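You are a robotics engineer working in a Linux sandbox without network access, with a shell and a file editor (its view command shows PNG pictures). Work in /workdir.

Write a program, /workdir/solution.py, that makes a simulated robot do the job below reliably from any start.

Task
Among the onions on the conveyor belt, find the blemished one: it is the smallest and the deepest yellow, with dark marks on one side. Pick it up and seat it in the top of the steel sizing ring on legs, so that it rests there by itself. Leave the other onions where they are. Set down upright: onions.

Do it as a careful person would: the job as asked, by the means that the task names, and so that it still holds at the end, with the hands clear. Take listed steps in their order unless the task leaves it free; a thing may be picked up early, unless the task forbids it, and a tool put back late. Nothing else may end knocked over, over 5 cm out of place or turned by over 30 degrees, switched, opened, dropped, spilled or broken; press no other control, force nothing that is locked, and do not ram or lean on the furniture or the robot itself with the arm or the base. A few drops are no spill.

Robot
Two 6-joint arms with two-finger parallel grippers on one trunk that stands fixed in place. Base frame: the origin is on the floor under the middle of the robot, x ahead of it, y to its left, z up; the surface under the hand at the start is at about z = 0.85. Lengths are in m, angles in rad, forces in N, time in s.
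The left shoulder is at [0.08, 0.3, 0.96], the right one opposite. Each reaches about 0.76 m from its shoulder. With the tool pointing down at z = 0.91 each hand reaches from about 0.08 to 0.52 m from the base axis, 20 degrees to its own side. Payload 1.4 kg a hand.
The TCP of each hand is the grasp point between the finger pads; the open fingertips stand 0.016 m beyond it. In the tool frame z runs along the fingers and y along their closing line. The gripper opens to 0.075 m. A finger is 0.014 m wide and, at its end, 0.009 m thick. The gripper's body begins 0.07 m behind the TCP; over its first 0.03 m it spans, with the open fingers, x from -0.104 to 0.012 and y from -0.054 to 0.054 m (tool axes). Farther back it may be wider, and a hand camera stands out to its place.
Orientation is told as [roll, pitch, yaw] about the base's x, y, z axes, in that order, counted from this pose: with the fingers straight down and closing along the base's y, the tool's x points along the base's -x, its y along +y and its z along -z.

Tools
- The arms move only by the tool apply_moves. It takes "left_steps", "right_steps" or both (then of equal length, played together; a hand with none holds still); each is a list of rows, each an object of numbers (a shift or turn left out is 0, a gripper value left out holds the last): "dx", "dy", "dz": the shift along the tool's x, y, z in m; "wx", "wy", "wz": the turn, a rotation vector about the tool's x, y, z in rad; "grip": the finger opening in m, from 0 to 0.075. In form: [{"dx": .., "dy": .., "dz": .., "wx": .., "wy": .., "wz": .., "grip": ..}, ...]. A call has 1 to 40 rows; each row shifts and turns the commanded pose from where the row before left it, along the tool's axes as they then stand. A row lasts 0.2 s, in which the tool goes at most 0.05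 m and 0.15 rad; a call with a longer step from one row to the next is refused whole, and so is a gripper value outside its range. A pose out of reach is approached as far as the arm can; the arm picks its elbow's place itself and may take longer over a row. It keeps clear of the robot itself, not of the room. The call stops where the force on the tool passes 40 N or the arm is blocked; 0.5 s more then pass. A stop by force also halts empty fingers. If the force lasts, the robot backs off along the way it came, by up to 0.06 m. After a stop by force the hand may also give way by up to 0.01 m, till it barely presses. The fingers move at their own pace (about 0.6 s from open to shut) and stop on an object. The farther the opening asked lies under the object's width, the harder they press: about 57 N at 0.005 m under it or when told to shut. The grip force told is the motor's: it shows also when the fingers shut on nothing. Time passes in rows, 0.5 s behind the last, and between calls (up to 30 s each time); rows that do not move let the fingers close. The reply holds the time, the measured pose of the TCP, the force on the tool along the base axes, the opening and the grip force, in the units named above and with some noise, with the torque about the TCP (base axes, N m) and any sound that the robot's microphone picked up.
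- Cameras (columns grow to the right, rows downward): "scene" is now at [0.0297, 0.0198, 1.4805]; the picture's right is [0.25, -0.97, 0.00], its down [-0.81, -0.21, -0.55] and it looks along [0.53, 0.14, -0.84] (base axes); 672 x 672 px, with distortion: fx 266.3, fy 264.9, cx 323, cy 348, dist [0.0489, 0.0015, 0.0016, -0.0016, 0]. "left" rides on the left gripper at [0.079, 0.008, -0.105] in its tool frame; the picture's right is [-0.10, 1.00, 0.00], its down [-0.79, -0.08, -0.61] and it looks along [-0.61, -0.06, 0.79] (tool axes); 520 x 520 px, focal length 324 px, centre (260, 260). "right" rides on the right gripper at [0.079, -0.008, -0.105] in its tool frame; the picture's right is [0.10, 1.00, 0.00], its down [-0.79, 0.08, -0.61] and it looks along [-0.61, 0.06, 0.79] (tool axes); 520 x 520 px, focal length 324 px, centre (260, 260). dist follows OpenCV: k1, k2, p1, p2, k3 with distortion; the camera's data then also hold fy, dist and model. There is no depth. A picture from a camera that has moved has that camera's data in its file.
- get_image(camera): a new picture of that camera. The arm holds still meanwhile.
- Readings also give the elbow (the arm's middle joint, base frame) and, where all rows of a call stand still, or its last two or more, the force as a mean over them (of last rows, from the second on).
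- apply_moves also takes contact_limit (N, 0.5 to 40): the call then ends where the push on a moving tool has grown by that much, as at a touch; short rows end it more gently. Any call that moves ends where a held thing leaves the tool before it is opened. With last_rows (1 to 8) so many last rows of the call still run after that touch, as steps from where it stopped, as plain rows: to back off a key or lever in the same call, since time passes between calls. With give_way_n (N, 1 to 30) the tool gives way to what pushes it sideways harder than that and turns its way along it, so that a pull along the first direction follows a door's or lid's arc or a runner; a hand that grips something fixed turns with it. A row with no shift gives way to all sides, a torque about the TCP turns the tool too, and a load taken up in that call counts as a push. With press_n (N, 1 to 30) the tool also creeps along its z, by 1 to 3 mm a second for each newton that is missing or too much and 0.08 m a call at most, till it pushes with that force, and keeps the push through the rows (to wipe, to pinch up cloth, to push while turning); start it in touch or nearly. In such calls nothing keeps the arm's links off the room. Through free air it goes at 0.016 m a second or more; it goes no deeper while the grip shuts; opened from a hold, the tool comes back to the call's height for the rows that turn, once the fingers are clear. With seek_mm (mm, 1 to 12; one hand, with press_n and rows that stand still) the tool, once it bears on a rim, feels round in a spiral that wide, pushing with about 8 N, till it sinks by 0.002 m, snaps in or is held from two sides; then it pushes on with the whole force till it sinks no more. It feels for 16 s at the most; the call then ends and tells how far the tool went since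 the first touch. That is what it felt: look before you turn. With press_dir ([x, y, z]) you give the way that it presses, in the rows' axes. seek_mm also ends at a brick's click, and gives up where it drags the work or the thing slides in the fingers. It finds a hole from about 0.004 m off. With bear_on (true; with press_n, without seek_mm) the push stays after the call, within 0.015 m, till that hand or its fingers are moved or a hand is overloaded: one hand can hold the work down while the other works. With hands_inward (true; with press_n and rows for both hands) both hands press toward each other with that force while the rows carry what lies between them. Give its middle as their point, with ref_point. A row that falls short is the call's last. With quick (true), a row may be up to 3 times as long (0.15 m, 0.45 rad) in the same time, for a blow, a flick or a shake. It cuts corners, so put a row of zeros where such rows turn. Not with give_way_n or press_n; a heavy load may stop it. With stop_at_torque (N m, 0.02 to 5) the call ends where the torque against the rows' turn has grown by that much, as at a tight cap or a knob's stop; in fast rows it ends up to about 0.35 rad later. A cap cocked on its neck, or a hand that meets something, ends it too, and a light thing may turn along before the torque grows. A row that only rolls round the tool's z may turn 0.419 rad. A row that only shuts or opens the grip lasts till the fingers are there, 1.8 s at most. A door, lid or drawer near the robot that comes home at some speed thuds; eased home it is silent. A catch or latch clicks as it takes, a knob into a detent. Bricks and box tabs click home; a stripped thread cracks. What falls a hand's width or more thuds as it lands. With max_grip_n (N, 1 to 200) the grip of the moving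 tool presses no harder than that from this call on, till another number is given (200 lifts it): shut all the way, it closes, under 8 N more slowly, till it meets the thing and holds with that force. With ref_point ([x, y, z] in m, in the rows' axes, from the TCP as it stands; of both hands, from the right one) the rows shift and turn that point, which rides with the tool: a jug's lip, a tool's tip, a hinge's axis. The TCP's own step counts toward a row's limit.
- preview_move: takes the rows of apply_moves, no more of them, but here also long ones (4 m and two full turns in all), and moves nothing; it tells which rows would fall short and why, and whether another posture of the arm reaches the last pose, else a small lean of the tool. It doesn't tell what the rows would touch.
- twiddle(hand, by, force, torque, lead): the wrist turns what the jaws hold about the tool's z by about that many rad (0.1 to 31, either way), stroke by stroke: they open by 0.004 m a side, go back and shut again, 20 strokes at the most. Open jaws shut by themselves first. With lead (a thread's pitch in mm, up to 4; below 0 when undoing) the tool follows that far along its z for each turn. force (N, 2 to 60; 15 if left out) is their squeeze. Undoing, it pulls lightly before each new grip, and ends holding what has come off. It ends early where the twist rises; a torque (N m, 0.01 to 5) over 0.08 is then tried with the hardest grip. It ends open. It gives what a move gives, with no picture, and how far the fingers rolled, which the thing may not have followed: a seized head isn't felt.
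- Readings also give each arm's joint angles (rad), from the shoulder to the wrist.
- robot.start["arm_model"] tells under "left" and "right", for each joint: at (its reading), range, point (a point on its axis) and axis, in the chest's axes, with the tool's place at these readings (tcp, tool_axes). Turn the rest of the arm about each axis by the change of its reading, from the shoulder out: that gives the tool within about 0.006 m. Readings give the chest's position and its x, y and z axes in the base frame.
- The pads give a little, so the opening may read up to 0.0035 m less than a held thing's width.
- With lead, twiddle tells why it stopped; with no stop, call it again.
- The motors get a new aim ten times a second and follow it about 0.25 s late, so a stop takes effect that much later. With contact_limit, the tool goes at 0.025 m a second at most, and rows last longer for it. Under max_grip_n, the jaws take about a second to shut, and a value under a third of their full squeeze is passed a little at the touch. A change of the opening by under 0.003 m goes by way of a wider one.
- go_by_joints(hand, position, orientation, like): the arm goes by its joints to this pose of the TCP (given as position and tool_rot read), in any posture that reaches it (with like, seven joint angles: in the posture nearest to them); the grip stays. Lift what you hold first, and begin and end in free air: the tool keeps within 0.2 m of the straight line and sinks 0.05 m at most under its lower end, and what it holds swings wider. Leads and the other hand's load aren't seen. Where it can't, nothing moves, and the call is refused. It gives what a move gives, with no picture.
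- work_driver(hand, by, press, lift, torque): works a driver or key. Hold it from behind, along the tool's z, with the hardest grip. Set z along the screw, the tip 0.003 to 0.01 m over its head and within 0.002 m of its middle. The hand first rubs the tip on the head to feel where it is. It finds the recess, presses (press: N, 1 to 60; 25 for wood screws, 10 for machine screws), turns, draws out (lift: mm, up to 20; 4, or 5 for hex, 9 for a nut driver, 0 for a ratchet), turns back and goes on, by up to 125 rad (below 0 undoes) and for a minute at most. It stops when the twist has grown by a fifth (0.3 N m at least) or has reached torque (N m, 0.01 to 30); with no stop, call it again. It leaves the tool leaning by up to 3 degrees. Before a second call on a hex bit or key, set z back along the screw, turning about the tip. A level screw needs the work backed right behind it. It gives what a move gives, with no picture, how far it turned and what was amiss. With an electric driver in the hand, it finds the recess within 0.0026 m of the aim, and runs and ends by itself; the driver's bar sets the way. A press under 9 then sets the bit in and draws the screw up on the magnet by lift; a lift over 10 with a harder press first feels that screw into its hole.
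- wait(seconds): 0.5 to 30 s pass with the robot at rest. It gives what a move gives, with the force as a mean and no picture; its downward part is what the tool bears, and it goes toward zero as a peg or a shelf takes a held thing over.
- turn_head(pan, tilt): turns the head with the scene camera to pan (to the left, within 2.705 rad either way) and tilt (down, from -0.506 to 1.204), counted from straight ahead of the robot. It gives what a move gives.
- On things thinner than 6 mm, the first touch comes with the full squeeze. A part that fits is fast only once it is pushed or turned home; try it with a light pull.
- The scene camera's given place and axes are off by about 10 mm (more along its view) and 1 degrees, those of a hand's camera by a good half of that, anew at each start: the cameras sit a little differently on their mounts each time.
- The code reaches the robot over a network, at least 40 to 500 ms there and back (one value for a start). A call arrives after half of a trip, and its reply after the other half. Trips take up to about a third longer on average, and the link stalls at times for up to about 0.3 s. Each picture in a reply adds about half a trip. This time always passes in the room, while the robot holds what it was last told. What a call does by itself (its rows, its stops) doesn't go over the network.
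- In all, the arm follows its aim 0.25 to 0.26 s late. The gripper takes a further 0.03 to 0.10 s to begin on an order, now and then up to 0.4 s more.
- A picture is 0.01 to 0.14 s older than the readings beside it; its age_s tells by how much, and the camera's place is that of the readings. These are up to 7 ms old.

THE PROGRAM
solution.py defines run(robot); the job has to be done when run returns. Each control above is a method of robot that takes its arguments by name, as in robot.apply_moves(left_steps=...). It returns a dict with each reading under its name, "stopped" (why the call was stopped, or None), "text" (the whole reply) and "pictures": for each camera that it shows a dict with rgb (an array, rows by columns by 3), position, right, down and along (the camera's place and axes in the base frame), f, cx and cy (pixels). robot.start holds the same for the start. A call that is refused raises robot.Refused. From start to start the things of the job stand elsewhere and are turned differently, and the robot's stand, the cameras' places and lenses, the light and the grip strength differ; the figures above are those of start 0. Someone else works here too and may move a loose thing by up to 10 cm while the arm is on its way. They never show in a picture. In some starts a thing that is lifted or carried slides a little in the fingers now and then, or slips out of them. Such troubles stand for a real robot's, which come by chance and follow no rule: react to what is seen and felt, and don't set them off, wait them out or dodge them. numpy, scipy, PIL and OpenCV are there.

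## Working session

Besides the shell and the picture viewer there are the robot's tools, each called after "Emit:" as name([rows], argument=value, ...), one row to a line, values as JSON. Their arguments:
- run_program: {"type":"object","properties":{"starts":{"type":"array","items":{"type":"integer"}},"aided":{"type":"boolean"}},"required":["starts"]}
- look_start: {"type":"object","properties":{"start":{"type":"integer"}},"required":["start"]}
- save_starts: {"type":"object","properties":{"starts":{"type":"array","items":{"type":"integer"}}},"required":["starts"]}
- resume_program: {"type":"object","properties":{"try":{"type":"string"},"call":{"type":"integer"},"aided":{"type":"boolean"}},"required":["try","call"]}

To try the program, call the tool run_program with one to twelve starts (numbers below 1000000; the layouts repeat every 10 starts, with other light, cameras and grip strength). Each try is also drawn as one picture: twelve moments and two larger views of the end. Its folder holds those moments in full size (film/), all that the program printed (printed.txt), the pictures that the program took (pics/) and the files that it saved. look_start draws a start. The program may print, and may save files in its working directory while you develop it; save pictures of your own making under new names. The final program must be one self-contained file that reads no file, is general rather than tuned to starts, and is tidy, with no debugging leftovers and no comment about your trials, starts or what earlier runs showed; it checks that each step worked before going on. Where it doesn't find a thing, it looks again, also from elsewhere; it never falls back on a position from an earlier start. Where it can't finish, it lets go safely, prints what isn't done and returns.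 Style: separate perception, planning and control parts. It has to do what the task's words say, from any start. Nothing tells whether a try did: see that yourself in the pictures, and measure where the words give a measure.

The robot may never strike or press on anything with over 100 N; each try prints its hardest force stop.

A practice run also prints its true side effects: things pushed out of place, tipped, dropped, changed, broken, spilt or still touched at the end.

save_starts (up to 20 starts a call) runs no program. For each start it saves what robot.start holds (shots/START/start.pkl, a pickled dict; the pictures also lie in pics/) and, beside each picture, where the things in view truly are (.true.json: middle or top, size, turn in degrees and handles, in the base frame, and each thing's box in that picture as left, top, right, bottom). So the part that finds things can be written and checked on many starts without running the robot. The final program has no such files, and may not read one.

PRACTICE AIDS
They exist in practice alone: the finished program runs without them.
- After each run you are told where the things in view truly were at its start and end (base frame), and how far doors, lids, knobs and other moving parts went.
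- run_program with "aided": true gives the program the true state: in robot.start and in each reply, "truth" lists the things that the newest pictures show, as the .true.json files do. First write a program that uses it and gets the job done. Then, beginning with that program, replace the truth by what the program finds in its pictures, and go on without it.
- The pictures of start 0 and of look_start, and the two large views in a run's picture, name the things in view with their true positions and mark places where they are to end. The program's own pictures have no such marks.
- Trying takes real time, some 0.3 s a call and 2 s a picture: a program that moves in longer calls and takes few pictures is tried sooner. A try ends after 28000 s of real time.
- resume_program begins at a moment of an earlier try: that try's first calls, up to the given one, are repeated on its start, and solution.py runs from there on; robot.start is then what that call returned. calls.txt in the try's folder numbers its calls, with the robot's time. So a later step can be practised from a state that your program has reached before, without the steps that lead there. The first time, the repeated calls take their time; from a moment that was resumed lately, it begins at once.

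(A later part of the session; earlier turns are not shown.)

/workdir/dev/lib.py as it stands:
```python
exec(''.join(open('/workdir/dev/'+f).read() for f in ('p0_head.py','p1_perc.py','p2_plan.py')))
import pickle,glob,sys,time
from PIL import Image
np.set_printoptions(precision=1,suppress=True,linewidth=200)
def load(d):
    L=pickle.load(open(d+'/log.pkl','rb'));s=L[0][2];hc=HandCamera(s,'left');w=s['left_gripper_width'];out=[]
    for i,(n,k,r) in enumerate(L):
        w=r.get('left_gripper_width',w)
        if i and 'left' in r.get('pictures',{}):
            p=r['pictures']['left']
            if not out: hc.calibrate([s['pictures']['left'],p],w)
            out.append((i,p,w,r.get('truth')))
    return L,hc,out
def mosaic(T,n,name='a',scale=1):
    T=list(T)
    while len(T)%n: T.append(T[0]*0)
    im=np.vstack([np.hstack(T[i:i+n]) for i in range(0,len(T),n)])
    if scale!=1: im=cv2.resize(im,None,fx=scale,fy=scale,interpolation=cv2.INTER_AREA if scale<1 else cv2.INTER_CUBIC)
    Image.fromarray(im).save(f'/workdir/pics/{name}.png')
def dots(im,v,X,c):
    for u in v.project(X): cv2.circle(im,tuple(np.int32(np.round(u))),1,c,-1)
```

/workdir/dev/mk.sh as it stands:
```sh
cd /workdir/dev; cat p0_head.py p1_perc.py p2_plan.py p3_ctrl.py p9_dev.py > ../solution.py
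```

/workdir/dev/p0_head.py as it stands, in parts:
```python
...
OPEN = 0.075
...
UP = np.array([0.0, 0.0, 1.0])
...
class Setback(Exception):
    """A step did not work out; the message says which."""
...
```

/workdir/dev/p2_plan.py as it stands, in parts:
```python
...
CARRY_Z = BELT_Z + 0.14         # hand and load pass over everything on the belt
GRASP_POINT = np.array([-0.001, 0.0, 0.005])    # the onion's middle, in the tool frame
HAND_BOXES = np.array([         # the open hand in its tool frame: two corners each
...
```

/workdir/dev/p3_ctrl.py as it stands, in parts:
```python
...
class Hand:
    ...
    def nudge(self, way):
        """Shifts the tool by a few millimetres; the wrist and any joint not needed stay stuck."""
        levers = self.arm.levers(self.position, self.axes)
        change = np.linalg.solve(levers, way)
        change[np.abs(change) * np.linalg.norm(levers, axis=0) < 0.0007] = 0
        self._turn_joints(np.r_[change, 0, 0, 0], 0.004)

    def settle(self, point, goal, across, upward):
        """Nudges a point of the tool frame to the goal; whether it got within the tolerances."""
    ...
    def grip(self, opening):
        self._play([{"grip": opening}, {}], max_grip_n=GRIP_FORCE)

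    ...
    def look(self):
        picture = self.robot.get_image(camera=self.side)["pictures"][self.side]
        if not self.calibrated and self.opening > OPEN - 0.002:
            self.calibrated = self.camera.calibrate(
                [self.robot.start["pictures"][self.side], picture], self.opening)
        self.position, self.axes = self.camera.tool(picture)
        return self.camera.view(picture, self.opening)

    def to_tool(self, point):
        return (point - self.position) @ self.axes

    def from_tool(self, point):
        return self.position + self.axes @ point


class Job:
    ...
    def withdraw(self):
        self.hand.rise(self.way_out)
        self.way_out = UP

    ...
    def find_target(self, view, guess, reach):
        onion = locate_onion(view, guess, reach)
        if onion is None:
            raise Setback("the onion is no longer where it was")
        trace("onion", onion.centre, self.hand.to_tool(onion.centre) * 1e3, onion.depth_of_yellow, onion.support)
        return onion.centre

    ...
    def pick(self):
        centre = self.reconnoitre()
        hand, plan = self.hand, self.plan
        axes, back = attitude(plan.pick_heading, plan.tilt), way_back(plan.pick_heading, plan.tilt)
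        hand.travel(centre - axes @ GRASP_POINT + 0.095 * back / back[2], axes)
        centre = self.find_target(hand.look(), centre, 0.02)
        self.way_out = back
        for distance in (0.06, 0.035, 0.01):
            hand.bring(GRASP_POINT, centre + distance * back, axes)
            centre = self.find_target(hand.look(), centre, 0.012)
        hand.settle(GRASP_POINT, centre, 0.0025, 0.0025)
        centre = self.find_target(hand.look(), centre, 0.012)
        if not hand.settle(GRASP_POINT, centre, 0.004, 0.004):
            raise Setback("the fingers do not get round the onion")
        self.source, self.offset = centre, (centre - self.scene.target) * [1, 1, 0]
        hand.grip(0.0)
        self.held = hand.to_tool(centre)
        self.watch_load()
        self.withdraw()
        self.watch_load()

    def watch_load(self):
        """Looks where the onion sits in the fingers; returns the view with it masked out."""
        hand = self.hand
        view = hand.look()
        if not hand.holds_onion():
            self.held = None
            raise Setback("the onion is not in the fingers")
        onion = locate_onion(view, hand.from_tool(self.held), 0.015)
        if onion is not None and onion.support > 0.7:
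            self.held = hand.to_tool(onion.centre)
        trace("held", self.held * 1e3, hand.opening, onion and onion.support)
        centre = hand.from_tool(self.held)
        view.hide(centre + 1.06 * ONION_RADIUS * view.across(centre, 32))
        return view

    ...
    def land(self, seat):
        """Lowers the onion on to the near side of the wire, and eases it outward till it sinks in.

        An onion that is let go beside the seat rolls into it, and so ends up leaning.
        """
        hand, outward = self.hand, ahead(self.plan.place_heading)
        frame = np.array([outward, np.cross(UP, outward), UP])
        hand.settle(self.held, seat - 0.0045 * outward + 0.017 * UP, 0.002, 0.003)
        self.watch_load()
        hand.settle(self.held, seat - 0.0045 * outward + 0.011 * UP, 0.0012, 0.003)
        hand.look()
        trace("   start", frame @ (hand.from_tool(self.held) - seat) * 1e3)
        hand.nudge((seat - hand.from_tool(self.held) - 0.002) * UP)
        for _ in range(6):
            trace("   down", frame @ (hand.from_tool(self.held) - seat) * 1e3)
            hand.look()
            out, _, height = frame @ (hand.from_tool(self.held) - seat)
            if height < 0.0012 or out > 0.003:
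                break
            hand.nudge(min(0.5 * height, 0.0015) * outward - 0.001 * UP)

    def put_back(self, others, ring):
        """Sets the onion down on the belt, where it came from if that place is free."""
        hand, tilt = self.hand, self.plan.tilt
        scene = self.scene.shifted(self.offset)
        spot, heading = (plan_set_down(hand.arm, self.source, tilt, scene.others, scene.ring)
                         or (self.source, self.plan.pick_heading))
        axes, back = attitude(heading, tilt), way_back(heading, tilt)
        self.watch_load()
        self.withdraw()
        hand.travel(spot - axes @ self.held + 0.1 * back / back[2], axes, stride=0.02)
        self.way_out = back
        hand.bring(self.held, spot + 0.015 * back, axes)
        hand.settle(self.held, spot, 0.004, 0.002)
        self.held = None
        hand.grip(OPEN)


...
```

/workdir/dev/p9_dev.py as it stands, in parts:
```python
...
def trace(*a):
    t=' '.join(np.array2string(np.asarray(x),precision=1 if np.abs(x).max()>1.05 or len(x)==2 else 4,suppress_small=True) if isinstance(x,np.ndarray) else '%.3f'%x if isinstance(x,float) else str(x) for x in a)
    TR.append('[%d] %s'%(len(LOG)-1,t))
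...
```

View /workdir/pics/a.png

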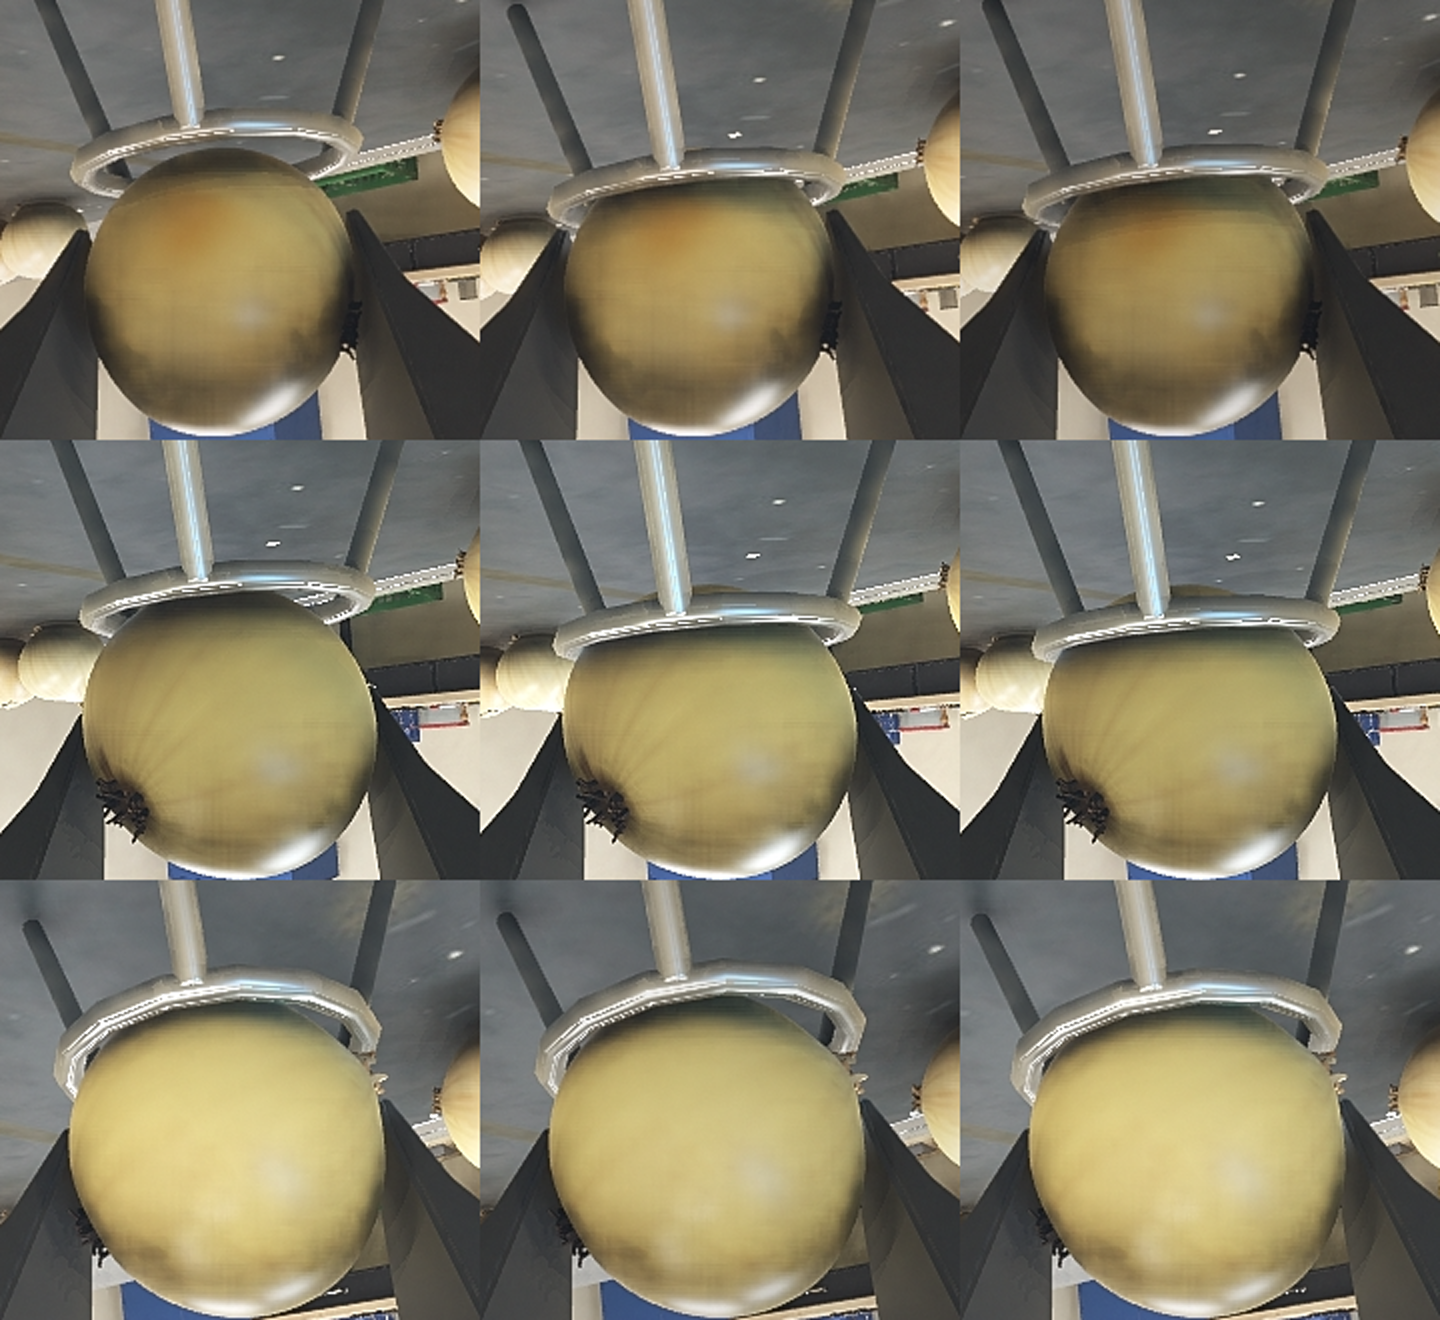

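```bash
cd /workdir/dev; sed -n 12,26p ../runs/011_start10/trace.txt | cut -c1-120; sed -n 26,40p ../runs/011_start10/trace.txt | cut -c1-120; python3 - <<'E'
s=open('p2_plan.py').read()
s=s.replace("GRASP_POINT = np.array([-0.001, 0.0, 0.005])    #","GRASP_POINT = np.array([0.0, 0.0, 0.006])       #")
open('p2_plan.py','w').write(s)
s=open('p3_ctrl.py').read()
old=s[s.index("        hand.settle(GRASP_POINT, centre, 0.0025, 0.0025)"):s.index("    def watch_load")]
new='''        self.grasp(centre)
        self.withdraw()
        self.watch_load()

    def grasp(self, centre):
        """Centres the fingers on the onion and shuts them.

        An onion that sits high in the fingers is gripped anew: their tips would
        meet the ring before it does.
        """
        hand = self.hand
        for tries_left in (2, 1, 0):
            hand.settle(GRASP_POINT, centre, 0.0025, 0.002)
            centre = self.find_target(hand.look(), centre, 0.012)
            if not hand.settle(GRASP_POINT, centre, 0.004, 0.003):
                raise Setback("the fingers do not get round the onion")
            self.source, self.offset = centre, (centre - self.scene.target) * [1, 1, 0]
            hand.grip(0.0)
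            self.held = hand.to_tool(centre)
            self.watch_load()
            if not tries_left or abs(hand.axes[2] @ (self.held - GRASP_POINT)) < 0.0035:
                return
            trace("REGRIP")
            self.held = None
            hand.grip(OPEN)

'''
s=s.replace(old,new)
old=s[s.index("        hand.nudge((seat - hand.from_tool"):s.index("    def put_back")]
new='''        hand.nudge((seat - hand.from_tool(self.held) - 0.003) * UP)
        heights = [np.inf, np.inf]
        for _ in range(7):
            trace("   down", frame @ (hand.from_tool(self.held) - seat) * 1e3)
            hand.look()
            heights.append((hand.from_tool(self.held) - seat)[2])
            if heights[-1] < 0 or heights[-1] > heights[-3] - 0.0004:
                break
            hand.nudge(0.0013 * outward - 0.001 * UP)

'''
s=s.replace(old,new)
open('p3_ctrl.py','w').write(s)
E
sh mk.sh
```

```text
[12] onion [0.7057 0.2636 0.8851] [23.6 -4.5 63.3] 0.400 0.950
[13]    bring err [0.3 1.1 0.5] rot [ 1.1 -6.8 -0.1]
[14]       truth [0.706, 0.265, 0.882] yaw 176.000 tilt 0 ring [[0.511, -0.014, 0.886]] [0]
[14] onion [0.7056 0.2625 0.8849] [13.8 -1.7 38. ] 0.425 0.869
[15]    bring err [ 0.9 -0.3 -2.5] rot [ 1.8 -1.6 -2.5]
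[16]       truth [0.706, 0.265, 0.882] yaw 176.000 tilt 0 ring [[0.511, -0.014, 0.886]] [0]
[16] onion [0.7064 0.2614 0.8847] [ 1.5 -0.5 13.6] 0.427 0.890
[16]    miss [ 4.7 -3.  -7.1]
[17]    miss [-0.6 -0.7 -2.8]
[18]    miss [-2.4 -1.  -2.9]
[19]    miss [0.4 0.1 2.7]
[20]    miss [0.4 0.2 2.5]
[21]       truth [0.706, 0.265, 0.882] yaw 176.000 tilt 0 ring [[0.511, -0.014, 0.886]] [0]
[21] onion [0.706  0.261  0.8853] [-3.2  0.3  3.9] 0.415 0.893
[21]    miss [0.5 0.  2.4]
[21]    miss [0.5 0.  2.4]
[23]       truth [0.706, 0.265, 0.882] yaw 176.000 tilt 0 ring [[0.511, -0.014, 0.886]] [0]
[23] held [-5.2 -0.   3.5] 0.060 0.953
[24]    bring err [ -2.1   0.6 -12.7] rot [ 3.1 25.3 11.9]
[25]       truth [0.649, 0.29, 0.977] yaw 177.000 tilt 2 ring [[0.511, -0.014, 0.886]] [0]
[25] held [-5.1 -0.   3.5] 0.060 0.945
[27]       truth [0.51, 0.002, 0.985] yaw 171.000 tilt 2 ring [[0.511, -0.014, 0.886]] [0]
[27] held [-4.8  0.4  2.6] 0.060 0.927
[27] ring [ 0.5073 -0.0032  0.9272] [-0.3  1.3] 0.829 gap [ 0.2  3.1 64.1]
[28]    bring err [ 0.7  1.6 -6.2] rot [ 6.8 10.5  0.5]
[29]       truth [0.511, 0.0, 0.975] yaw 173.000 tilt 2 ring [[0.511, -0.014, 0.886]] [0]
[29] held [-6.7  0.1  2.5] 0.060 0.953
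[29] ring [ 0.5068 -0.0037  0.9279] [-0.4  1.6] 0.817 gap [ 1.4  1.  53.2]
[30]    bring err [ 0.4 -1.3  2.1] rot [ 1.5 -5.2 -0.8]
[31]       truth [0.51, -0.002, 0.967] yaw 173.000 tilt 2 ring [[0.511, -0.014, 0.886]] [0]
```

Emit:
run_program(starts=[100,101,102,103,104,105,106,107,108,109,110,112], aided=true)

```text
start 100: the program ran to its end; ended at 86 s after 51 calls; force stops 0; side effects: none; picture: runs/012_start100/film.png
truly, at the start (base frame, m): blemished onion middle [0.706, 0.265, 0.882], turned 176.0 degrees; small sizing ring top [0.51, 0.0, 0.915], turned 0.0 degrees; onion middle [0.574, -0.34, 0.883], turned 0.0 degrees; onion middle [0.628, 0.17, 0.885], turned 0.0 degrees; small sizing ring middle [0.511, -0.014, 0.886], turned 0.0 degrees; onion middle [0.716, -0.354, 0.886], turned 0.0 degrees; onion middle [0.708, -0.433, 0.881], turned 0.0 degrees; onion middle [0.759, 0.123, 0.881], turned 0.0 degrees; onion middle [0.715, 0.024, 0.887], turned 0.0 degrees
truly, at the end (base frame, m): blemished onion middle [0.509, -0.002, 0.939], turned 169.0 degrees; small sizing ring top [0.51, 0.0, 0.915], turned 0.0 degrees; onion middle [0.574, -0.34, 0.883], turned 0.0 degrees; onion middle [0.628, 0.17, 0.885], turned 0.0 degrees; onion middle [0.708, -0.433, 0.881], turned 0.0 degrees
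Done: the blemished onion rests in the ring.

start 101: the program ran to its end; ended at 73 s after 53 calls; force stops 0; side effects: none; picture: runs/012_start101/film.png
truly, at the start (base frame, m): blemished onion middle [0.6, 0.136, 0.882], turned -7.0 degrees; small sizing ring top [0.51, 0.05, 0.915], turned 0.0 degrees; onion middle [0.574, -0.29, 0.883], turned 0.0 degrees; onion middle [0.628, 0.22, 0.885], turned 0.0 degrees; small sizing ring middle [0.511, 0.036, 0.886], turned 0.0 degrees; onion middle [0.716, -0.304, 0.886], turned 0.0 degrees; onion middle [0.708, -0.383, 0.881], turned 0.0 degrees; onion middle [0.759, 0.173, 0.881], turned 0.0 degrees; onion middle [0.715, 0.074, 0.887], turned 0.0 degrees
truly, at the end (base frame, m): blemished onion middle [0.511, 0.051, 0.939], turned -24.0 degrees; small sizing ring top [0.51, 0.05, 0.915], turned 0.0 degrees; onion middle [0.574, -0.29, 0.883], turned 0.0 degrees; onion middle [0.628, 0.22, 0.885], turned 0.0 degrees; small sizing ring middle [0.511, 0.036, 0.886], turned 0.0 degrees
Done: the blemished onion rests in the ring.

start 102: the program ran to its end; ended at 86 s after 59 calls; force stops 0; side effects: none; picture: runs/012_start102/film.png
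truly, at the start (base frame, m): blemished onion middle [0.617, -0.008, 0.882], turned -100.0 degrees; small sizing ring top [0.51, -0.05, 0.915], turned 0.0 degrees; onion middle [0.574, -0.39, 0.883], turned 0.0 degrees; small sizing ring middle [0.511, -0.064, 0.886], turned 0.0 degrees; onion middle [0.628, 0.12, 0.885], turned 0.0 degrees; onion middle [0.716, -0.404, 0.886], turned 0.0 degrees; onion middle [0.708, -0.483, 0.881], turned 0.0 degrees; onion middle [0.715, -0.026, 0.887], turned 0.0 degrees; onion middle [0.759, 0.073, 0.881], turned 0.0 degrees
truly, at the end (base frame, m): blemished onion middle [0.512, -0.05, 0.939], turned -80.0 degrees; small sizing ring top [0.51, -0.05, 0.915], turned 0.0 degrees; onion middle [0.574, -0.39, 0.883], turned 0.0 degrees; small sizing ring middle [0.511, -0.064, 0.886], turned 0.0 degrees
Done: the blemished onion rests in the ring.

start 103: the program ran to its end; ended at 68 s after 48 calls; force stops 0; side effects: none; picture: runs/012_start103/film.png
truly, at the start (base frame, m): blemished onion middle [0.618, 0.083, 0.882], turned -8.0 degrees; small sizing ring top [0.51, 0.0, 0.915], turned 0.0 degrees; onion middle [0.574, -0.34, 0.883], turned 0.0 degrees; onion middle [0.628, 0.17, 0.885], turned 0.0 degrees; small sizing ring middle [0.511, -0.014, 0.886], turned 0.0 degrees; onion middle [0.716, -0.354, 0.886], turned 0.0 degrees; onion middle [0.759, 0.123, 0.881], turned 0.0 degrees; onion middle [0.715, 0.024, 0.887], turned 0.0 degrees
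truly, at the end (base frame, m): blemished onion middle [0.511, 0.0, 0.94], turned -40.0 degrees; small sizing ring top [0.51, 0.0, 0.915], turned 0.0 degrees; onion middle [0.574, -0.34, 0.883], turned 0.0 degrees; onion middle [0.708, -0.433, 0.881], turned 0.0 degrees; onion middle [0.628, 0.17, 0.885], turned 0.0 degrees
Done: the blemished onion rests in the ring.

start 104: the program ran to its end; ended at 66 s after 51 calls; force stops 0; side effects: none; picture: runs/012_start104/film.png
truly, at the start (base frame, m): blemished onion middle [0.583, 0.166, 0.882], turned 73.0 degrees; small sizing ring top [0.56, 0.05, 0.915], turned 0.0 degrees; onion middle [0.624, -0.29, 0.883], turned 0.0 degrees; onion middle [0.678, 0.22, 0.885], turned 0.0 degrees; small sizing ring middle [0.561, 0.036, 0.886], turned 0.0 degrees; onion middle [0.766, -0.304, 0.886], turned 0.0 degrees; onion middle [0.758, -0.383, 0.881], turned 0.0 degrees; onion middle [0.809, 0.173, 0.881], turned 0.0 degrees; onion middle [0.765, 0.074, 0.887], turned 0.0 degrees
truly, at the end (base frame, m): blemished onion middle [0.558, 0.05, 0.94], turned 97.0 degrees; small sizing ring top [0.56, 0.05, 0.915], turned 0.0 degrees; onion middle [0.624, -0.29, 0.883], turned 0.0 degrees
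Done: the blemished onion rests in the ring.

start 105: the program ran to its end; ended at 63 s after 47 calls; force stops 0; side effects: none; picture: runs/012_start105/film.png
truly, at the start (base frame, m): blemished onion middle [0.588, 0.134, 0.882], turned 0.0 degrees; small sizing ring top [0.51, 0.05, 0.915], turned 0.0 degrees; onion middle [0.574, -0.29, 0.883], turned 0.0 degrees; onion middle [0.628, 0.22, 0.885], turned 0.0 degrees; small sizing ring middle [0.511, 0.036, 0.886], turned 0.0 degrees; onion middle [0.716, -0.304, 0.886], turned 0.0 degrees; onion middle [0.708, -0.383, 0.881], turned 0.0 degrees; onion middle [0.759, 0.173, 0.881], turned 0.0 degrees; onion middle [0.715, 0.074, 0.887], turned 0.0 degrees
truly, at the end (base frame, m): blemished onion middle [0.511, 0.05, 0.94], turned -40.0 degrees; small sizing ring top [0.51, 0.05, 0.915], turned 0.0 degrees; onion middle [0.574, -0.29, 0.883], turned 0.0 degrees; onion middle [0.628, 0.22, 0.885], turned 0.0 degrees; small sizing ring middle [0.511, 0.036, 0.886], turned 0.0 degrees
Done: the blemished onion rests in the ring.

start 106: the program ran to its end; ended at 80 s after 55 calls; force stops 0; side effects: none; picture: runs/012_start106/film.png
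truly, at the start (base frame, m): blemished onion middle [0.671, 0.081, 0.882], turned -91.0 degrees; small sizing ring top [0.56, 0.0, 0.915], turned 0.0 degrees; onion middle [0.624, -0.34, 0.883], turned 0.0 degrees; onion middle [0.678, 0.17, 0.885], turned 0.0 degrees; small sizing ring middle [0.561, -0.014, 0.886], turned 0.0 degrees; onion middle [0.766, -0.354, 0.886], turned 0.0 degrees; onion middle [0.758, -0.433, 0.881], turned 0.0 degrees; onion middle [0.809, 0.123, 0.881], turned 0.0 degrees
truly, at the end (base frame, m): blemished onion middle [0.561, -0.001, 0.939], turned -122.0 degrees; small sizing ring top [0.56, 0.0, 0.915], turned 0.0 degrees; onion middle [0.624, -0.34, 0.883], turned 0.0 degrees
Done: the blemished onion rests in the ring.

start 107: the program ran to its end; ended at 79 s after 49 calls; force stops 0; side effects: none; picture: runs/012_start107/film.png
truly, at the start (base frame, m): blemished onion middle [0.62, 0.083, 0.882], turned 81.0 degrees; small sizing ring top [0.51, 0.0, 0.915], turned 0.0 degrees; onion middle [0.574, -0.34, 0.883], turned 0.0 degrees; onion middle [0.628, 0.17, 0.885], turned 0.0 degrees; small sizing ring middle [0.511, -0.014, 0.886], turned 0.0 degrees; onion middle [0.716, -0.354, 0.886], turned 0.0 degrees; onion middle [0.708, -0.433, 0.881], turned 0.0 degrees; onion middle [0.759, 0.123, 0.881], turned 0.0 degrees; onion middle [0.715, 0.024, 0.887], turned 0.0 degrees
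truly, at the end (base frame, m): blemished onion middle [0.509, 0.002, 0.939], turned 49.0 degrees; small sizing ring top [0.51, 0.0, 0.915], turned 0.0 degrees; onion middle [0.574, -0.34, 0.883], turned 0.0 degrees; onion middle [0.628, 0.17, 0.885], turned 0.0 degrees
Done: the blemished onion rests in the ring.

start 108: the program ran to its end; ended at 75 s after 46 calls; force stops 0; side effects: none; picture: runs/012_start108/film.png
truly, at the start (base frame, m): blemished onion middle [0.531, 0.12, 0.882], turned 78.0 degrees; small sizing ring top [0.51, 0.0, 0.915], turned 0.0 degrees; onion middle [0.574, -0.34, 0.883], turned 0.0 degrees; onion middle [0.628, 0.17, 0.885], turned 0.0 degrees; small sizing ring middle [0.511, -0.014, 0.886], turned 0.0 degrees; onion middle [0.716, -0.354, 0.886], turned 0.0 degrees; onion middle [0.759, 0.123, 0.881], turned 0.0 degrees; onion middle [0.715, 0.024, 0.887], turned 0.0 degrees
truly, at the end (base frame, m): blemished onion middle [0.509, 0.0, 0.94], turned 94.0 degrees; small sizing ring top [0.51, 0.0, 0.915], turned 0.0 degrees; onion middle [0.574, -0.34, 0.883], turned 0.0 degrees; onion middle [0.708, -0.433, 0.881], turned 0.0 degrees; onion middle [0.628, 0.17, 0.885], turned 0.0 degrees
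Done: the blemished onion rests in the ring.

start 109: the program ran to its end; ended at 64 s after 49 calls; force stops 0; side effects: none; picture: runs/012_start109/film.png
truly, at the start (base frame, m): blemished onion middle [0.75, 0.263, 0.882], turned -151.0 degrees; small sizing ring top [0.51, 0.05, 0.915], turned 0.0 degrees; onion middle [0.574, -0.29, 0.883], turned 0.0 degrees; onion middle [0.628, 0.22, 0.885], turned 0.0 degrees; small sizing ring middle [0.511, 0.036, 0.886], turned 0.0 degrees; onion middle [0.716, -0.304, 0.886], turned 0.0 degrees; onion middle [0.708, -0.383, 0.881], turned 0.0 degrees; onion middle [0.759, 0.173, 0.881], turned 0.0 degrees; onion middle [0.715, 0.074, 0.887], turned 0.0 degrees
truly, at the end (base frame, m): blemished onion middle [0.51, 0.048, 0.939], turned -171.0 degrees; small sizing ring top [0.51, 0.05, 0.915], turned 0.0 degrees; onion middle [0.574, -0.29, 0.883], turned 0.0 degrees; onion middle [0.628, 0.22, 0.885], turned 0.0 degrees; small sizing ring middle [0.511, 0.036, 0.886], turned 0.0 degrees; onion middle [0.708, -0.383, 0.881], turned 0.0 degrees
Done: the blemished onion rests in the ring.

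start 110: the program ran to its end; ended at 79 s after 48 calls; force stops 0; side effects: none; picture: runs/012_start110/film.png
truly, at the start (base frame, m): blemished onion middle [0.706, 0.265, 0.882], turned 176.0 degrees; small sizing ring top [0.51, 0.0, 0.915], turned 0.0 degrees; onion middle [0.574, -0.34, 0.883], turned 0.0 degrees; onion middle [0.628, 0.17, 0.885], turned 0.0 degrees; small sizing ring middle [0.511, -0.014, 0.886], turned 0.0 degrees; onion middle [0.716, -0.354, 0.886], turned 0.0 degrees; onion middle [0.708, -0.433, 0.881], turned 0.0 degrees; onion middle [0.759, 0.123, 0.881], turned 0.0 degrees; onion middle [0.715, 0.024, 0.887], turned 0.0 degrees
truly, at the end (base frame, m): blemished onion middle [0.509, -0.002, 0.939], turned 169.0 degrees; small sizing ring top [0.51, 0.0, 0.915], turned 0.0 degrees; onion middle [0.574, -0.34, 0.883], turned 0.0 degrees; onion middle [0.628, 0.17, 0.885], turned 0.0 degrees; onion middle [0.708, -0.433, 0.881], turned 0.0 degrees
Done: the blemished onion rests in the ring.

start 112: the program ran to its end; ended at 66 s after 47 calls; force stops 0; side effects: none; picture: runs/012_start112/film.png
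truly, at the start (base frame, m): blemished onion middle [0.617, -0.008, 0.882], turned -100.0 degrees; small sizing ring top [0.51, -0.05, 0.915], turned 0.0 degrees; onion middle [0.574, -0.39, 0.883], turned 0.0 degrees; small sizing ring middle [0.511, -0.064, 0.886], turned 0.0 degrees; onion middle [0.628, 0.12, 0.885], turned 0.0 degrees; onion middle [0.716, -0.404, 0.886], turned 0.0 degrees; onion middle [0.708, -0.483, 0.881], turned 0.0 degrees; onion middle [0.715, -0.026, 0.887], turned 0.0 degrees; onion middle [0.759, 0.073, 0.881], turned 0.0 degrees
truly, at the end (base frame, m): blemished onion middle [0.511, -0.051, 0.939], turned -123.0 degrees; small sizing ring top [0.51, -0.05, 0.915], turned 0.0 degrees; onion middle [0.574, -0.39, 0.883], turned 0.0 degrees; small sizing ring middle [0.511, -0.064, 0.886], turned 0.0 degrees
Done: the blemished onion rests in the ring.
```

```bash
cd /workdir/dev; cat > sm.py <<'E'
import sys,glob,pickle,re,numpy as np
for d in sorted(glob.glob('/workdir/runs/%s_*'%sys.argv[1]),key=lambda d:int(d.split('start')[1])):
    t=open(d+'/trace.txt').read()
    tr=re.findall(r'truth (\[.*?\]) yaw (\S+) tilt (\d+)',t)
    pl=re.findall(r"plan \('(\w+)', \[(.*?)\]",t)
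    dn=[np.array(x.split(),float) for x in re.findall(r'down \[(.*)\]',t)]
    print(d.split('_')[-1][5:],pl[-1][0][0],pl[-1][1].replace('.0',''),'tilts',''.join(x[2]+' ' for x in tr[-5:]),'|',' '.join('%.1f/%.1f'%(x[0],x[2]) for x in dn),'|','RG'*t.count('REGRIP'),' '.join(re.findall(r'\[\d+\] (?:SETBACK|STOP).*',t))[:300],open(d+'/printed.txt').read().strip().split('\n')[-1][:4])
E
python3 sm.py 012
```

```text
100 l 56, -28, -33 tilts 2 2 2 1 1  | -1.5/2.7 -0.5/1.6 0.1/-0.2 1.3/0.0 3.7/0.4 |   Done
101 l 40, -12, -29 tilts 2 2 2 10 10  | -6.2/5.6 -3.3/3.7 -1.4/2.6 -0.5/2.5 0.4/2.7 |   Done
102 l 54, -59, -38 tilts 3 3 2 1 1  | -3.8/4.5 -2.8/2.6 -1.6/2.3 -0.5/1.9 1.1/0.6 1.3/0.3 3.3/0.8 |   Done
103 l 48, -1, -34 tilts 2 2 2 1 1  | -2.4/2.8 -0.9/1.2 0.5/0.7 0.5/0.8 1.4/0.6 |   Done
104 l 48, -55, -27 tilts 3 3 3 5 5  | -4.4/2.2 -1.2/1.6 -1.1/1.6 -1.2/0.7 -0.3/0.2 0.5/0.6 |   Done
105 l 34, 12, -29 tilts 3 4 4 2 2  | -3.1/2.3 -2.3/0.9 -0.8/1.3 -0.6/1.1 |   Done
106 l 50, 0, -31 tilts 3 3 3 3 3  | -3.2/2.7 -3.1/2.5 -2.2/1.6 -1.2/-0.9 |   Done
107 l 48, -2, -34 tilts 3 3 3 6 6  | -3.1/1.3 -2.6/0.3 -1.3/0.8 -0.5/0.8 |   Done
108 l 44, -51, -34 tilts 2 2 2 1 1  | -3.4/2.0 -2.5/1.6 -1.5/2.1 |   Done
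109 l 60, -8, -29 tilts 2 2 3 3 3  | -2.0/3.6 -1.2/2.8 0.2/1.2 1.3/-0.9 |   Done
110 l 56, -28, -34 tilts 2 2 3 5 5  | -1.3/2.2 0.2/0.7 1.1/-0.5 |   Done
112 r 44, 53, 29 tilts 2 2 3 6 6  | -1.8/2.4 -0.4/0.2 0.3/-0.7 |   Done
```

Emit:
run_program(starts=[200,201,202,203,204,205,206,207,208,209])

```text
start 200: the program ran to its end; ended at 80 s after 47 calls; force stops 0; side effects: none; picture: runs/013_start200/film.png
truly, at the start (base frame, m): blemished onion middle [0.706, 0.265, 0.882], turned 176.0 degrees; small sizing ring top [0.51, 0.0, 0.915], turned 0.0 degrees; onion middle [0.574, -0.34, 0.883], turned 0.0 degrees; onion middle [0.628, 0.17, 0.885], turned 0.0 degrees; onion middle [0.716, -0.354, 0.886], turned 0.0 degrees; small sizing ring middle [0.511, -0.014, 0.886], turned 0.0 degrees; onion middle [0.708, -0.433, 0.881], turned 0.0 degrees; onion middle [0.759, 0.123, 0.881], turned 0.0 degrees; onion middle [0.715, 0.024, 0.887], turned 0.0 degrees
truly, at the end (base frame, m): blemished onion middle [0.509, -0.001, 0.939], turned 170.0 degrees; small sizing ring top [0.51, 0.0, 0.915], turned 0.0 degrees; onion middle [0.574, -0.34, 0.883], turned 0.0 degrees; onion middle [0.628, 0.17, 0.885], turned 0.0 degrees; onion middle [0.708, -0.433, 0.881], turned 0.0 degrees
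Done: the blemished onion rests in the ring.

start 201: the program ran to its end; ended at 69 s after 53 calls; force stops 0; side effects: none; picture: runs/013_start201/film.png
truly, at the start (base frame, m): blemished onion middle [0.6, 0.136, 0.882], turned -7.0 degrees; small sizing ring top [0.51, 0.05, 0.915], turned 0.0 degrees; onion middle [0.574, -0.29, 0.883], turned 0.0 degrees; onion middle [0.628, 0.22, 0.885], turned 0.0 degrees; small sizing ring middle [0.511, 0.036, 0.886], turned 0.0 degrees; onion middle [0.716, -0.304, 0.886], turned 0.0 degrees; onion middle [0.708, -0.383, 0.881], turned 0.0 degrees; onion middle [0.759, 0.173, 0.881], turned 0.0 degrees; onion middle [0.715, 0.074, 0.887], turned 0.0 degrees
truly, at the end (base frame, m): blemished onion middle [0.51, 0.051, 0.939], turned -26.0 degrees; small sizing ring top [0.51, 0.05, 0.915], turned -1.0 degrees; onion middle [0.574, -0.29, 0.883], turned 0.0 degrees; onion middle [0.628, 0.22, 0.885], turned 0.0 degrees; small sizing ring middle [0.51, 0.036, 0.886], turned -1.0 degrees
Done: the blemished onion rests in the ring.

start 202: the program ran to its end; ended at 63 s after 43 calls; force stops 0; side effects: none; picture: runs/013_start202/film.png
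truly, at the start (base frame, m): blemished onion middle [0.617, -0.008, 0.882], turned -100.0 degrees; small sizing ring top [0.51, -0.05, 0.915], turned 0.0 degrees; small sizing ring middle [0.511, -0.064, 0.886], turned 0.0 degrees; onion middle [0.628, 0.12, 0.885], turned 0.0 degrees; onion middle [0.716, -0.404, 0.886], turned 0.0 degrees; onion middle [0.708, -0.483, 0.881], turned 0.0 degrees; onion middle [0.715, -0.026, 0.887], turned 0.0 degrees; onion middle [0.759, 0.073, 0.881], turned 0.0 degrees
truly, at the end (base frame, m): blemished onion middle [0.511, -0.051, 0.94], turned -123.0 degrees; small sizing ring top [0.51, -0.05, 0.915], turned 0.0 degrees; onion middle [0.574, -0.39, 0.883], turned 0.0 degrees; small sizing ring middle [0.511, -0.064, 0.886], turned 0.0 degrees
Done: the blemished onion rests in the ring.

start 203: the program ran to its end; ended at 91 s after 53 calls; force stops 0; side effects: none; picture: runs/013_start203/film.png
truly, at the start (base frame, m): blemished onion middle [0.618, 0.083, 0.882], turned -8.0 degrees; small sizing ring top [0.51, 0.0, 0.915], turned 0.0 degrees; onion middle [0.574, -0.34, 0.883], turned 0.0 degrees; onion middle [0.628, 0.17, 0.885], turned 0.0 degrees; small sizing ring middle [0.511, -0.014, 0.886], turned 0.0 degrees; onion middle [0.716, -0.354, 0.886], turned 0.0 degrees; onion middle [0.759, 0.123, 0.881], turned 0.0 degrees; onion middle [0.715, 0.024, 0.887], turned 0.0 degrees
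truly, at the end (base frame, m): blemished onion middle [0.511, 0.0, 0.94], turned -40.0 degrees; small sizing ring top [0.51, 0.0, 0.915], turned 0.0 degrees; onion middle [0.574, -0.34, 0.883], turned 0.0 degrees; onion middle [0.628, 0.17, 0.885], turned 0.0 degrees; onion middle [0.708, -0.433, 0.881], turned 0.0 degrees
Done: the blemished onion rests in the ring.

start 204: the program ran to its end; ended at 71 s after 47 calls; force stops 0; side effects: none; picture: runs/013_start204/film.png
truly, at the start (base frame, m): blemished onion middle [0.583, 0.166, 0.882], turned 73.0 degrees; small sizing ring top [0.56, 0.05, 0.915], turned 0.0 degrees; onion middle [0.624, -0.29, 0.883], turned 0.0 degrees; onion middle [0.678, 0.22, 0.885], turned 0.0 degrees; small sizing ring middle [0.561, 0.036, 0.886], turned 0.0 degrees; onion middle [0.766, -0.304, 0.886], turned 0.0 degrees; onion middle [0.758, -0.383, 0.881], turned 0.0 degrees; onion middle [0.809, 0.173, 0.881], turned 0.0 degrees; onion middle [0.765, 0.074, 0.887], turned 0.0 degrees
truly, at the end (base frame, m): blemished onion middle [0.558, 0.05, 0.94], turned 98.0 degrees; small sizing ring top [0.56, 0.05, 0.915], turned 0.0 degrees; onion middle [0.624, -0.29, 0.883], turned 0.0 degrees
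Done: the blemished onion rests in the ring.

start 205: the program ran to its end; ended at 70 s after 50 calls; force stops 0; side effects: none; picture: runs/013_start205/film.png
truly, at the start (base frame, m): blemished onion middle [0.588, 0.134, 0.882], turned 0.0 degrees; small sizing ring top [0.51, 0.05, 0.915], turned 0.0 degrees; onion middle [0.574, -0.29, 0.883], turned 0.0 degrees; onion middle [0.628, 0.22, 0.885], turned 0.0 degrees; small sizing ring middle [0.511, 0.036, 0.886], turned 0.0 degrees; onion middle [0.716, -0.304, 0.886], turned 0.0 degrees; onion middle [0.708, -0.383, 0.881], turned 0.0 degrees; onion middle [0.759, 0.173, 0.881], turned 0.0 degrees; onion middle [0.715, 0.074, 0.887], turned 0.0 degrees
truly, at the end (base frame, m): blemished onion middle [0.511, 0.05, 0.94], turned -42.0 degrees; small sizing ring top [0.51, 0.05, 0.915], turned 0.0 degrees; onion middle [0.574, -0.29, 0.883], turned 0.0 degrees; onion middle [0.628, 0.22, 0.885], turned 0.0 degrees; onion middle [0.708, -0.383, 0.881], turned 0.0 degrees; small sizing ring middle [0.511, 0.036, 0.886], turned 0.0 degrees
Done: the blemished onion rests in the ring.

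start 206: the program ran to its end; ended at 97 s after 44 calls; force stops 0; side effects: none; picture: runs/013_start206/film.png
truly, at the start (base frame, m): blemished onion middle [0.671, 0.081, 0.882], turned -91.0 degrees; small sizing ring top [0.56, 0.0, 0.915], turned 0.0 degrees; onion middle [0.624, -0.34, 0.883], turned 0.0 degrees; onion middle [0.678, 0.17, 0.885], turned 0.0 degrees; small sizing ring middle [0.561, -0.014, 0.886], turned 0.0 degrees; onion middle [0.766, -0.354, 0.886], turned 0.0 degrees; onion middle [0.758, -0.433, 0.881], turned 0.0 degrees; onion middle [0.809, 0.123, 0.881], turned 0.0 degrees
truly, at the end (base frame, m): blemished onion middle [0.671, 0.081, 0.882], turned -91.0 degrees; small sizing ring top [0.56, 0.0, 0.915], turned 0.0 degrees; onion middle [0.624, -0.34, 0.883], turned 0.0 degrees
Setback: the onion is no longer where it was.
Setback: the onion is no longer where it was.
Setback: the onion is no longer where it was.
Setback: the onion is no longer where it was.
Setback: the onion is no longer where it was.
Setback: the onion is no longer where it was.
Setback: the onion is no longer where it was.
Setback: the onion is no longer where it was.
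Not done: the blemished onion is not seated in the ring.

start 207: the program ran to its end; ended at 77 s after 48 calls; force stops 0; side effects: none; picture: runs/013_start207/film.png
truly, at the start (base frame, m): blemished onion middle [0.62, 0.083, 0.882], turned 81.0 degrees; small sizing ring top [0.51, 0.0, 0.915], turned 0.0 degrees; onion middle [0.574, -0.34, 0.883], turned 0.0 degrees; onion middle [0.628, 0.17, 0.885], turned 0.0 degrees; small sizing ring middle [0.511, -0.014, 0.886], turned 0.0 degrees; onion middle [0.716, -0.354, 0.886], turned 0.0 degrees; onion middle [0.759, 0.123, 0.881], turned 0.0 degrees; onion middle [0.715, 0.024, 0.887], turned 0.0 degrees
truly, at the end (base frame, m): blemished onion middle [0.509, 0.001, 0.94], turned 49.0 degrees; small sizing ring top [0.51, 0.0, 0.915], turned 0.0 degrees; onion middle [0.574, -0.34, 0.883], turned 0.0 degrees; onion middle [0.628, 0.17, 0.885], turned 0.0 degrees
Done: the blemished onion rests in the ring.

start 208: the program ran to its end; ended at 82 s after 48 calls; force stops 0; side effects: none; picture: runs/013_start208/film.png
truly, at the start (base frame, m): blemished onion middle [0.531, 0.12, 0.882], turned 78.0 degrees; small sizing ring top [0.51, 0.0, 0.915], turned 0.0 degrees; onion middle [0.574, -0.34, 0.883], turned 0.0 degrees; onion middle [0.628, 0.17, 0.885], turned 0.0 degrees; small sizing ring middle [0.511, -0.014, 0.886], turned 0.0 degrees; onion middle [0.716, -0.354, 0.886], turned 0.0 degrees; onion middle [0.759, 0.123, 0.881], turned 0.0 degrees; onion middle [0.715, 0.024, 0.887], turned 0.0 degrees
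truly, at the end (base frame, m): blemished onion middle [0.508, 0.001, 0.94], turned 95.0 degrees; small sizing ring top [0.51, 0.0, 0.915], turned 0.0 degrees; onion middle [0.574, -0.34, 0.883], turned 0.0 degrees; onion middle [0.708, -0.433, 0.881], turned 0.0 degrees; onion middle [0.628, 0.17, 0.885], turned 0.0 degrees
Done: the blemished onion rests in the ring.

start 209: the program ran to its end; ended at 88 s after 54 calls; force stops 0; side effects: none; picture: runs/013_start209/film.png
truly, at the start (base frame, m): blemished onion middle [0.75, 0.263, 0.882], turned -151.0 degrees; small sizing ring top [0.51, 0.05, 0.915], turned 0.0 degrees; onion middle [0.574, -0.29, 0.883], turned 0.0 degrees; onion middle [0.628, 0.22, 0.885], turned 0.0 degrees; small sizing ring middle [0.511, 0.036, 0.886], turned 0.0 degrees; onion middle [0.716, -0.304, 0.886], turned 0.0 degrees; onion middle [0.708, -0.383, 0.881], turned 0.0 degrees; onion middle [0.759, 0.173, 0.881], turned 0.0 degrees; onion middle [0.715, 0.074, 0.887], turned 0.0 degrees
truly, at the end (base frame, m): blemished onion middle [0.51, 0.048, 0.94], turned -168.0 degrees; small sizing ring top [0.51, 0.05, 0.915], turned 0.0 degrees; onion middle [0.574, -0.29, 0.883], turned 0.0 degrees; onion middle [0.628, 0.22, 0.885], turned 0.0 degrees; small sizing ring middle [0.511, 0.036, 0.886], turned 0.0 degrees
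Done: the blemished onion rests in the ring.
```

```bash
cd /workdir/dev; head -12 ../runs/013_start206/trace.txt; cat > t_y.py <<'E'
from lib import *
L=pickle.load(open('/workdir/runs/013_start206/log.pkl','rb'))
ps=[(i,c,p) for i,(n,k,r) in enumerate(L) for c,p in r.get('pictures',{}).items()]
print([(i,c) for i,c,p in ps])
T=[cv2.resize(np.array(p['rgb']),(520,520)) for i,c,p in ps if i>0][:3]
mosaic(T,3)
E
python3 t_y.py
```

```text
[1]    bring err [-0.6  0.6 -0.1] rot [-2.  1.  3.]
[3]    bring err [-0.8  0.4 -0.9] rot [2. 7. 5.]
[6] plan ('left', [56.0, -8.0, -29.0], 1.11) [0.7137 0.0897 0.8844] [0.602  0.0035 0.921 ]
[8] SETBACK the onion is no longer where it was
[11] plan ('left', [56.0, -8.0, -29.0], 1.11) [0.7136 0.0898 0.8844] [0.602  0.0035 0.921 ]
[13] SETBACK the onion is no longer where it was
[16] plan ('left', [56.0, -8.0, -29.0], 1.11) [0.7136 0.0898 0.8844] [0.602  0.0035 0.921 ]
[18] SETBACK the onion is no longer where it was
[21] plan ('left', [56.0, -8.0, -29.0], 1.11) [0.7136 0.0898 0.8844] [0.602  0.0035 0.921 ]
[23] SETBACK the onion is no longer where it was
[26] plan ('left', [56.0, -8.0, -29.0], 1.11) [0.7136 0.0898 0.8844] [0.602  0.0035 0.921 ]
[28] SETBACK the onion is no longer where it was
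[(0, 'scene'), (0, 'right'), (0, 'left'), (6, 'scene'), (8, 'left'), (11, 'scene'), (13, 'left'), (16, 'scene'), (18, 'left'), (21, 'scene'), (23, 'left'), (26, 'scene'), (28, 'left'), (31, 'scene'), (33, 'left'), (36, 'scene'), (38, 'left'), (41, 'scene'), (43, 'left')]
```

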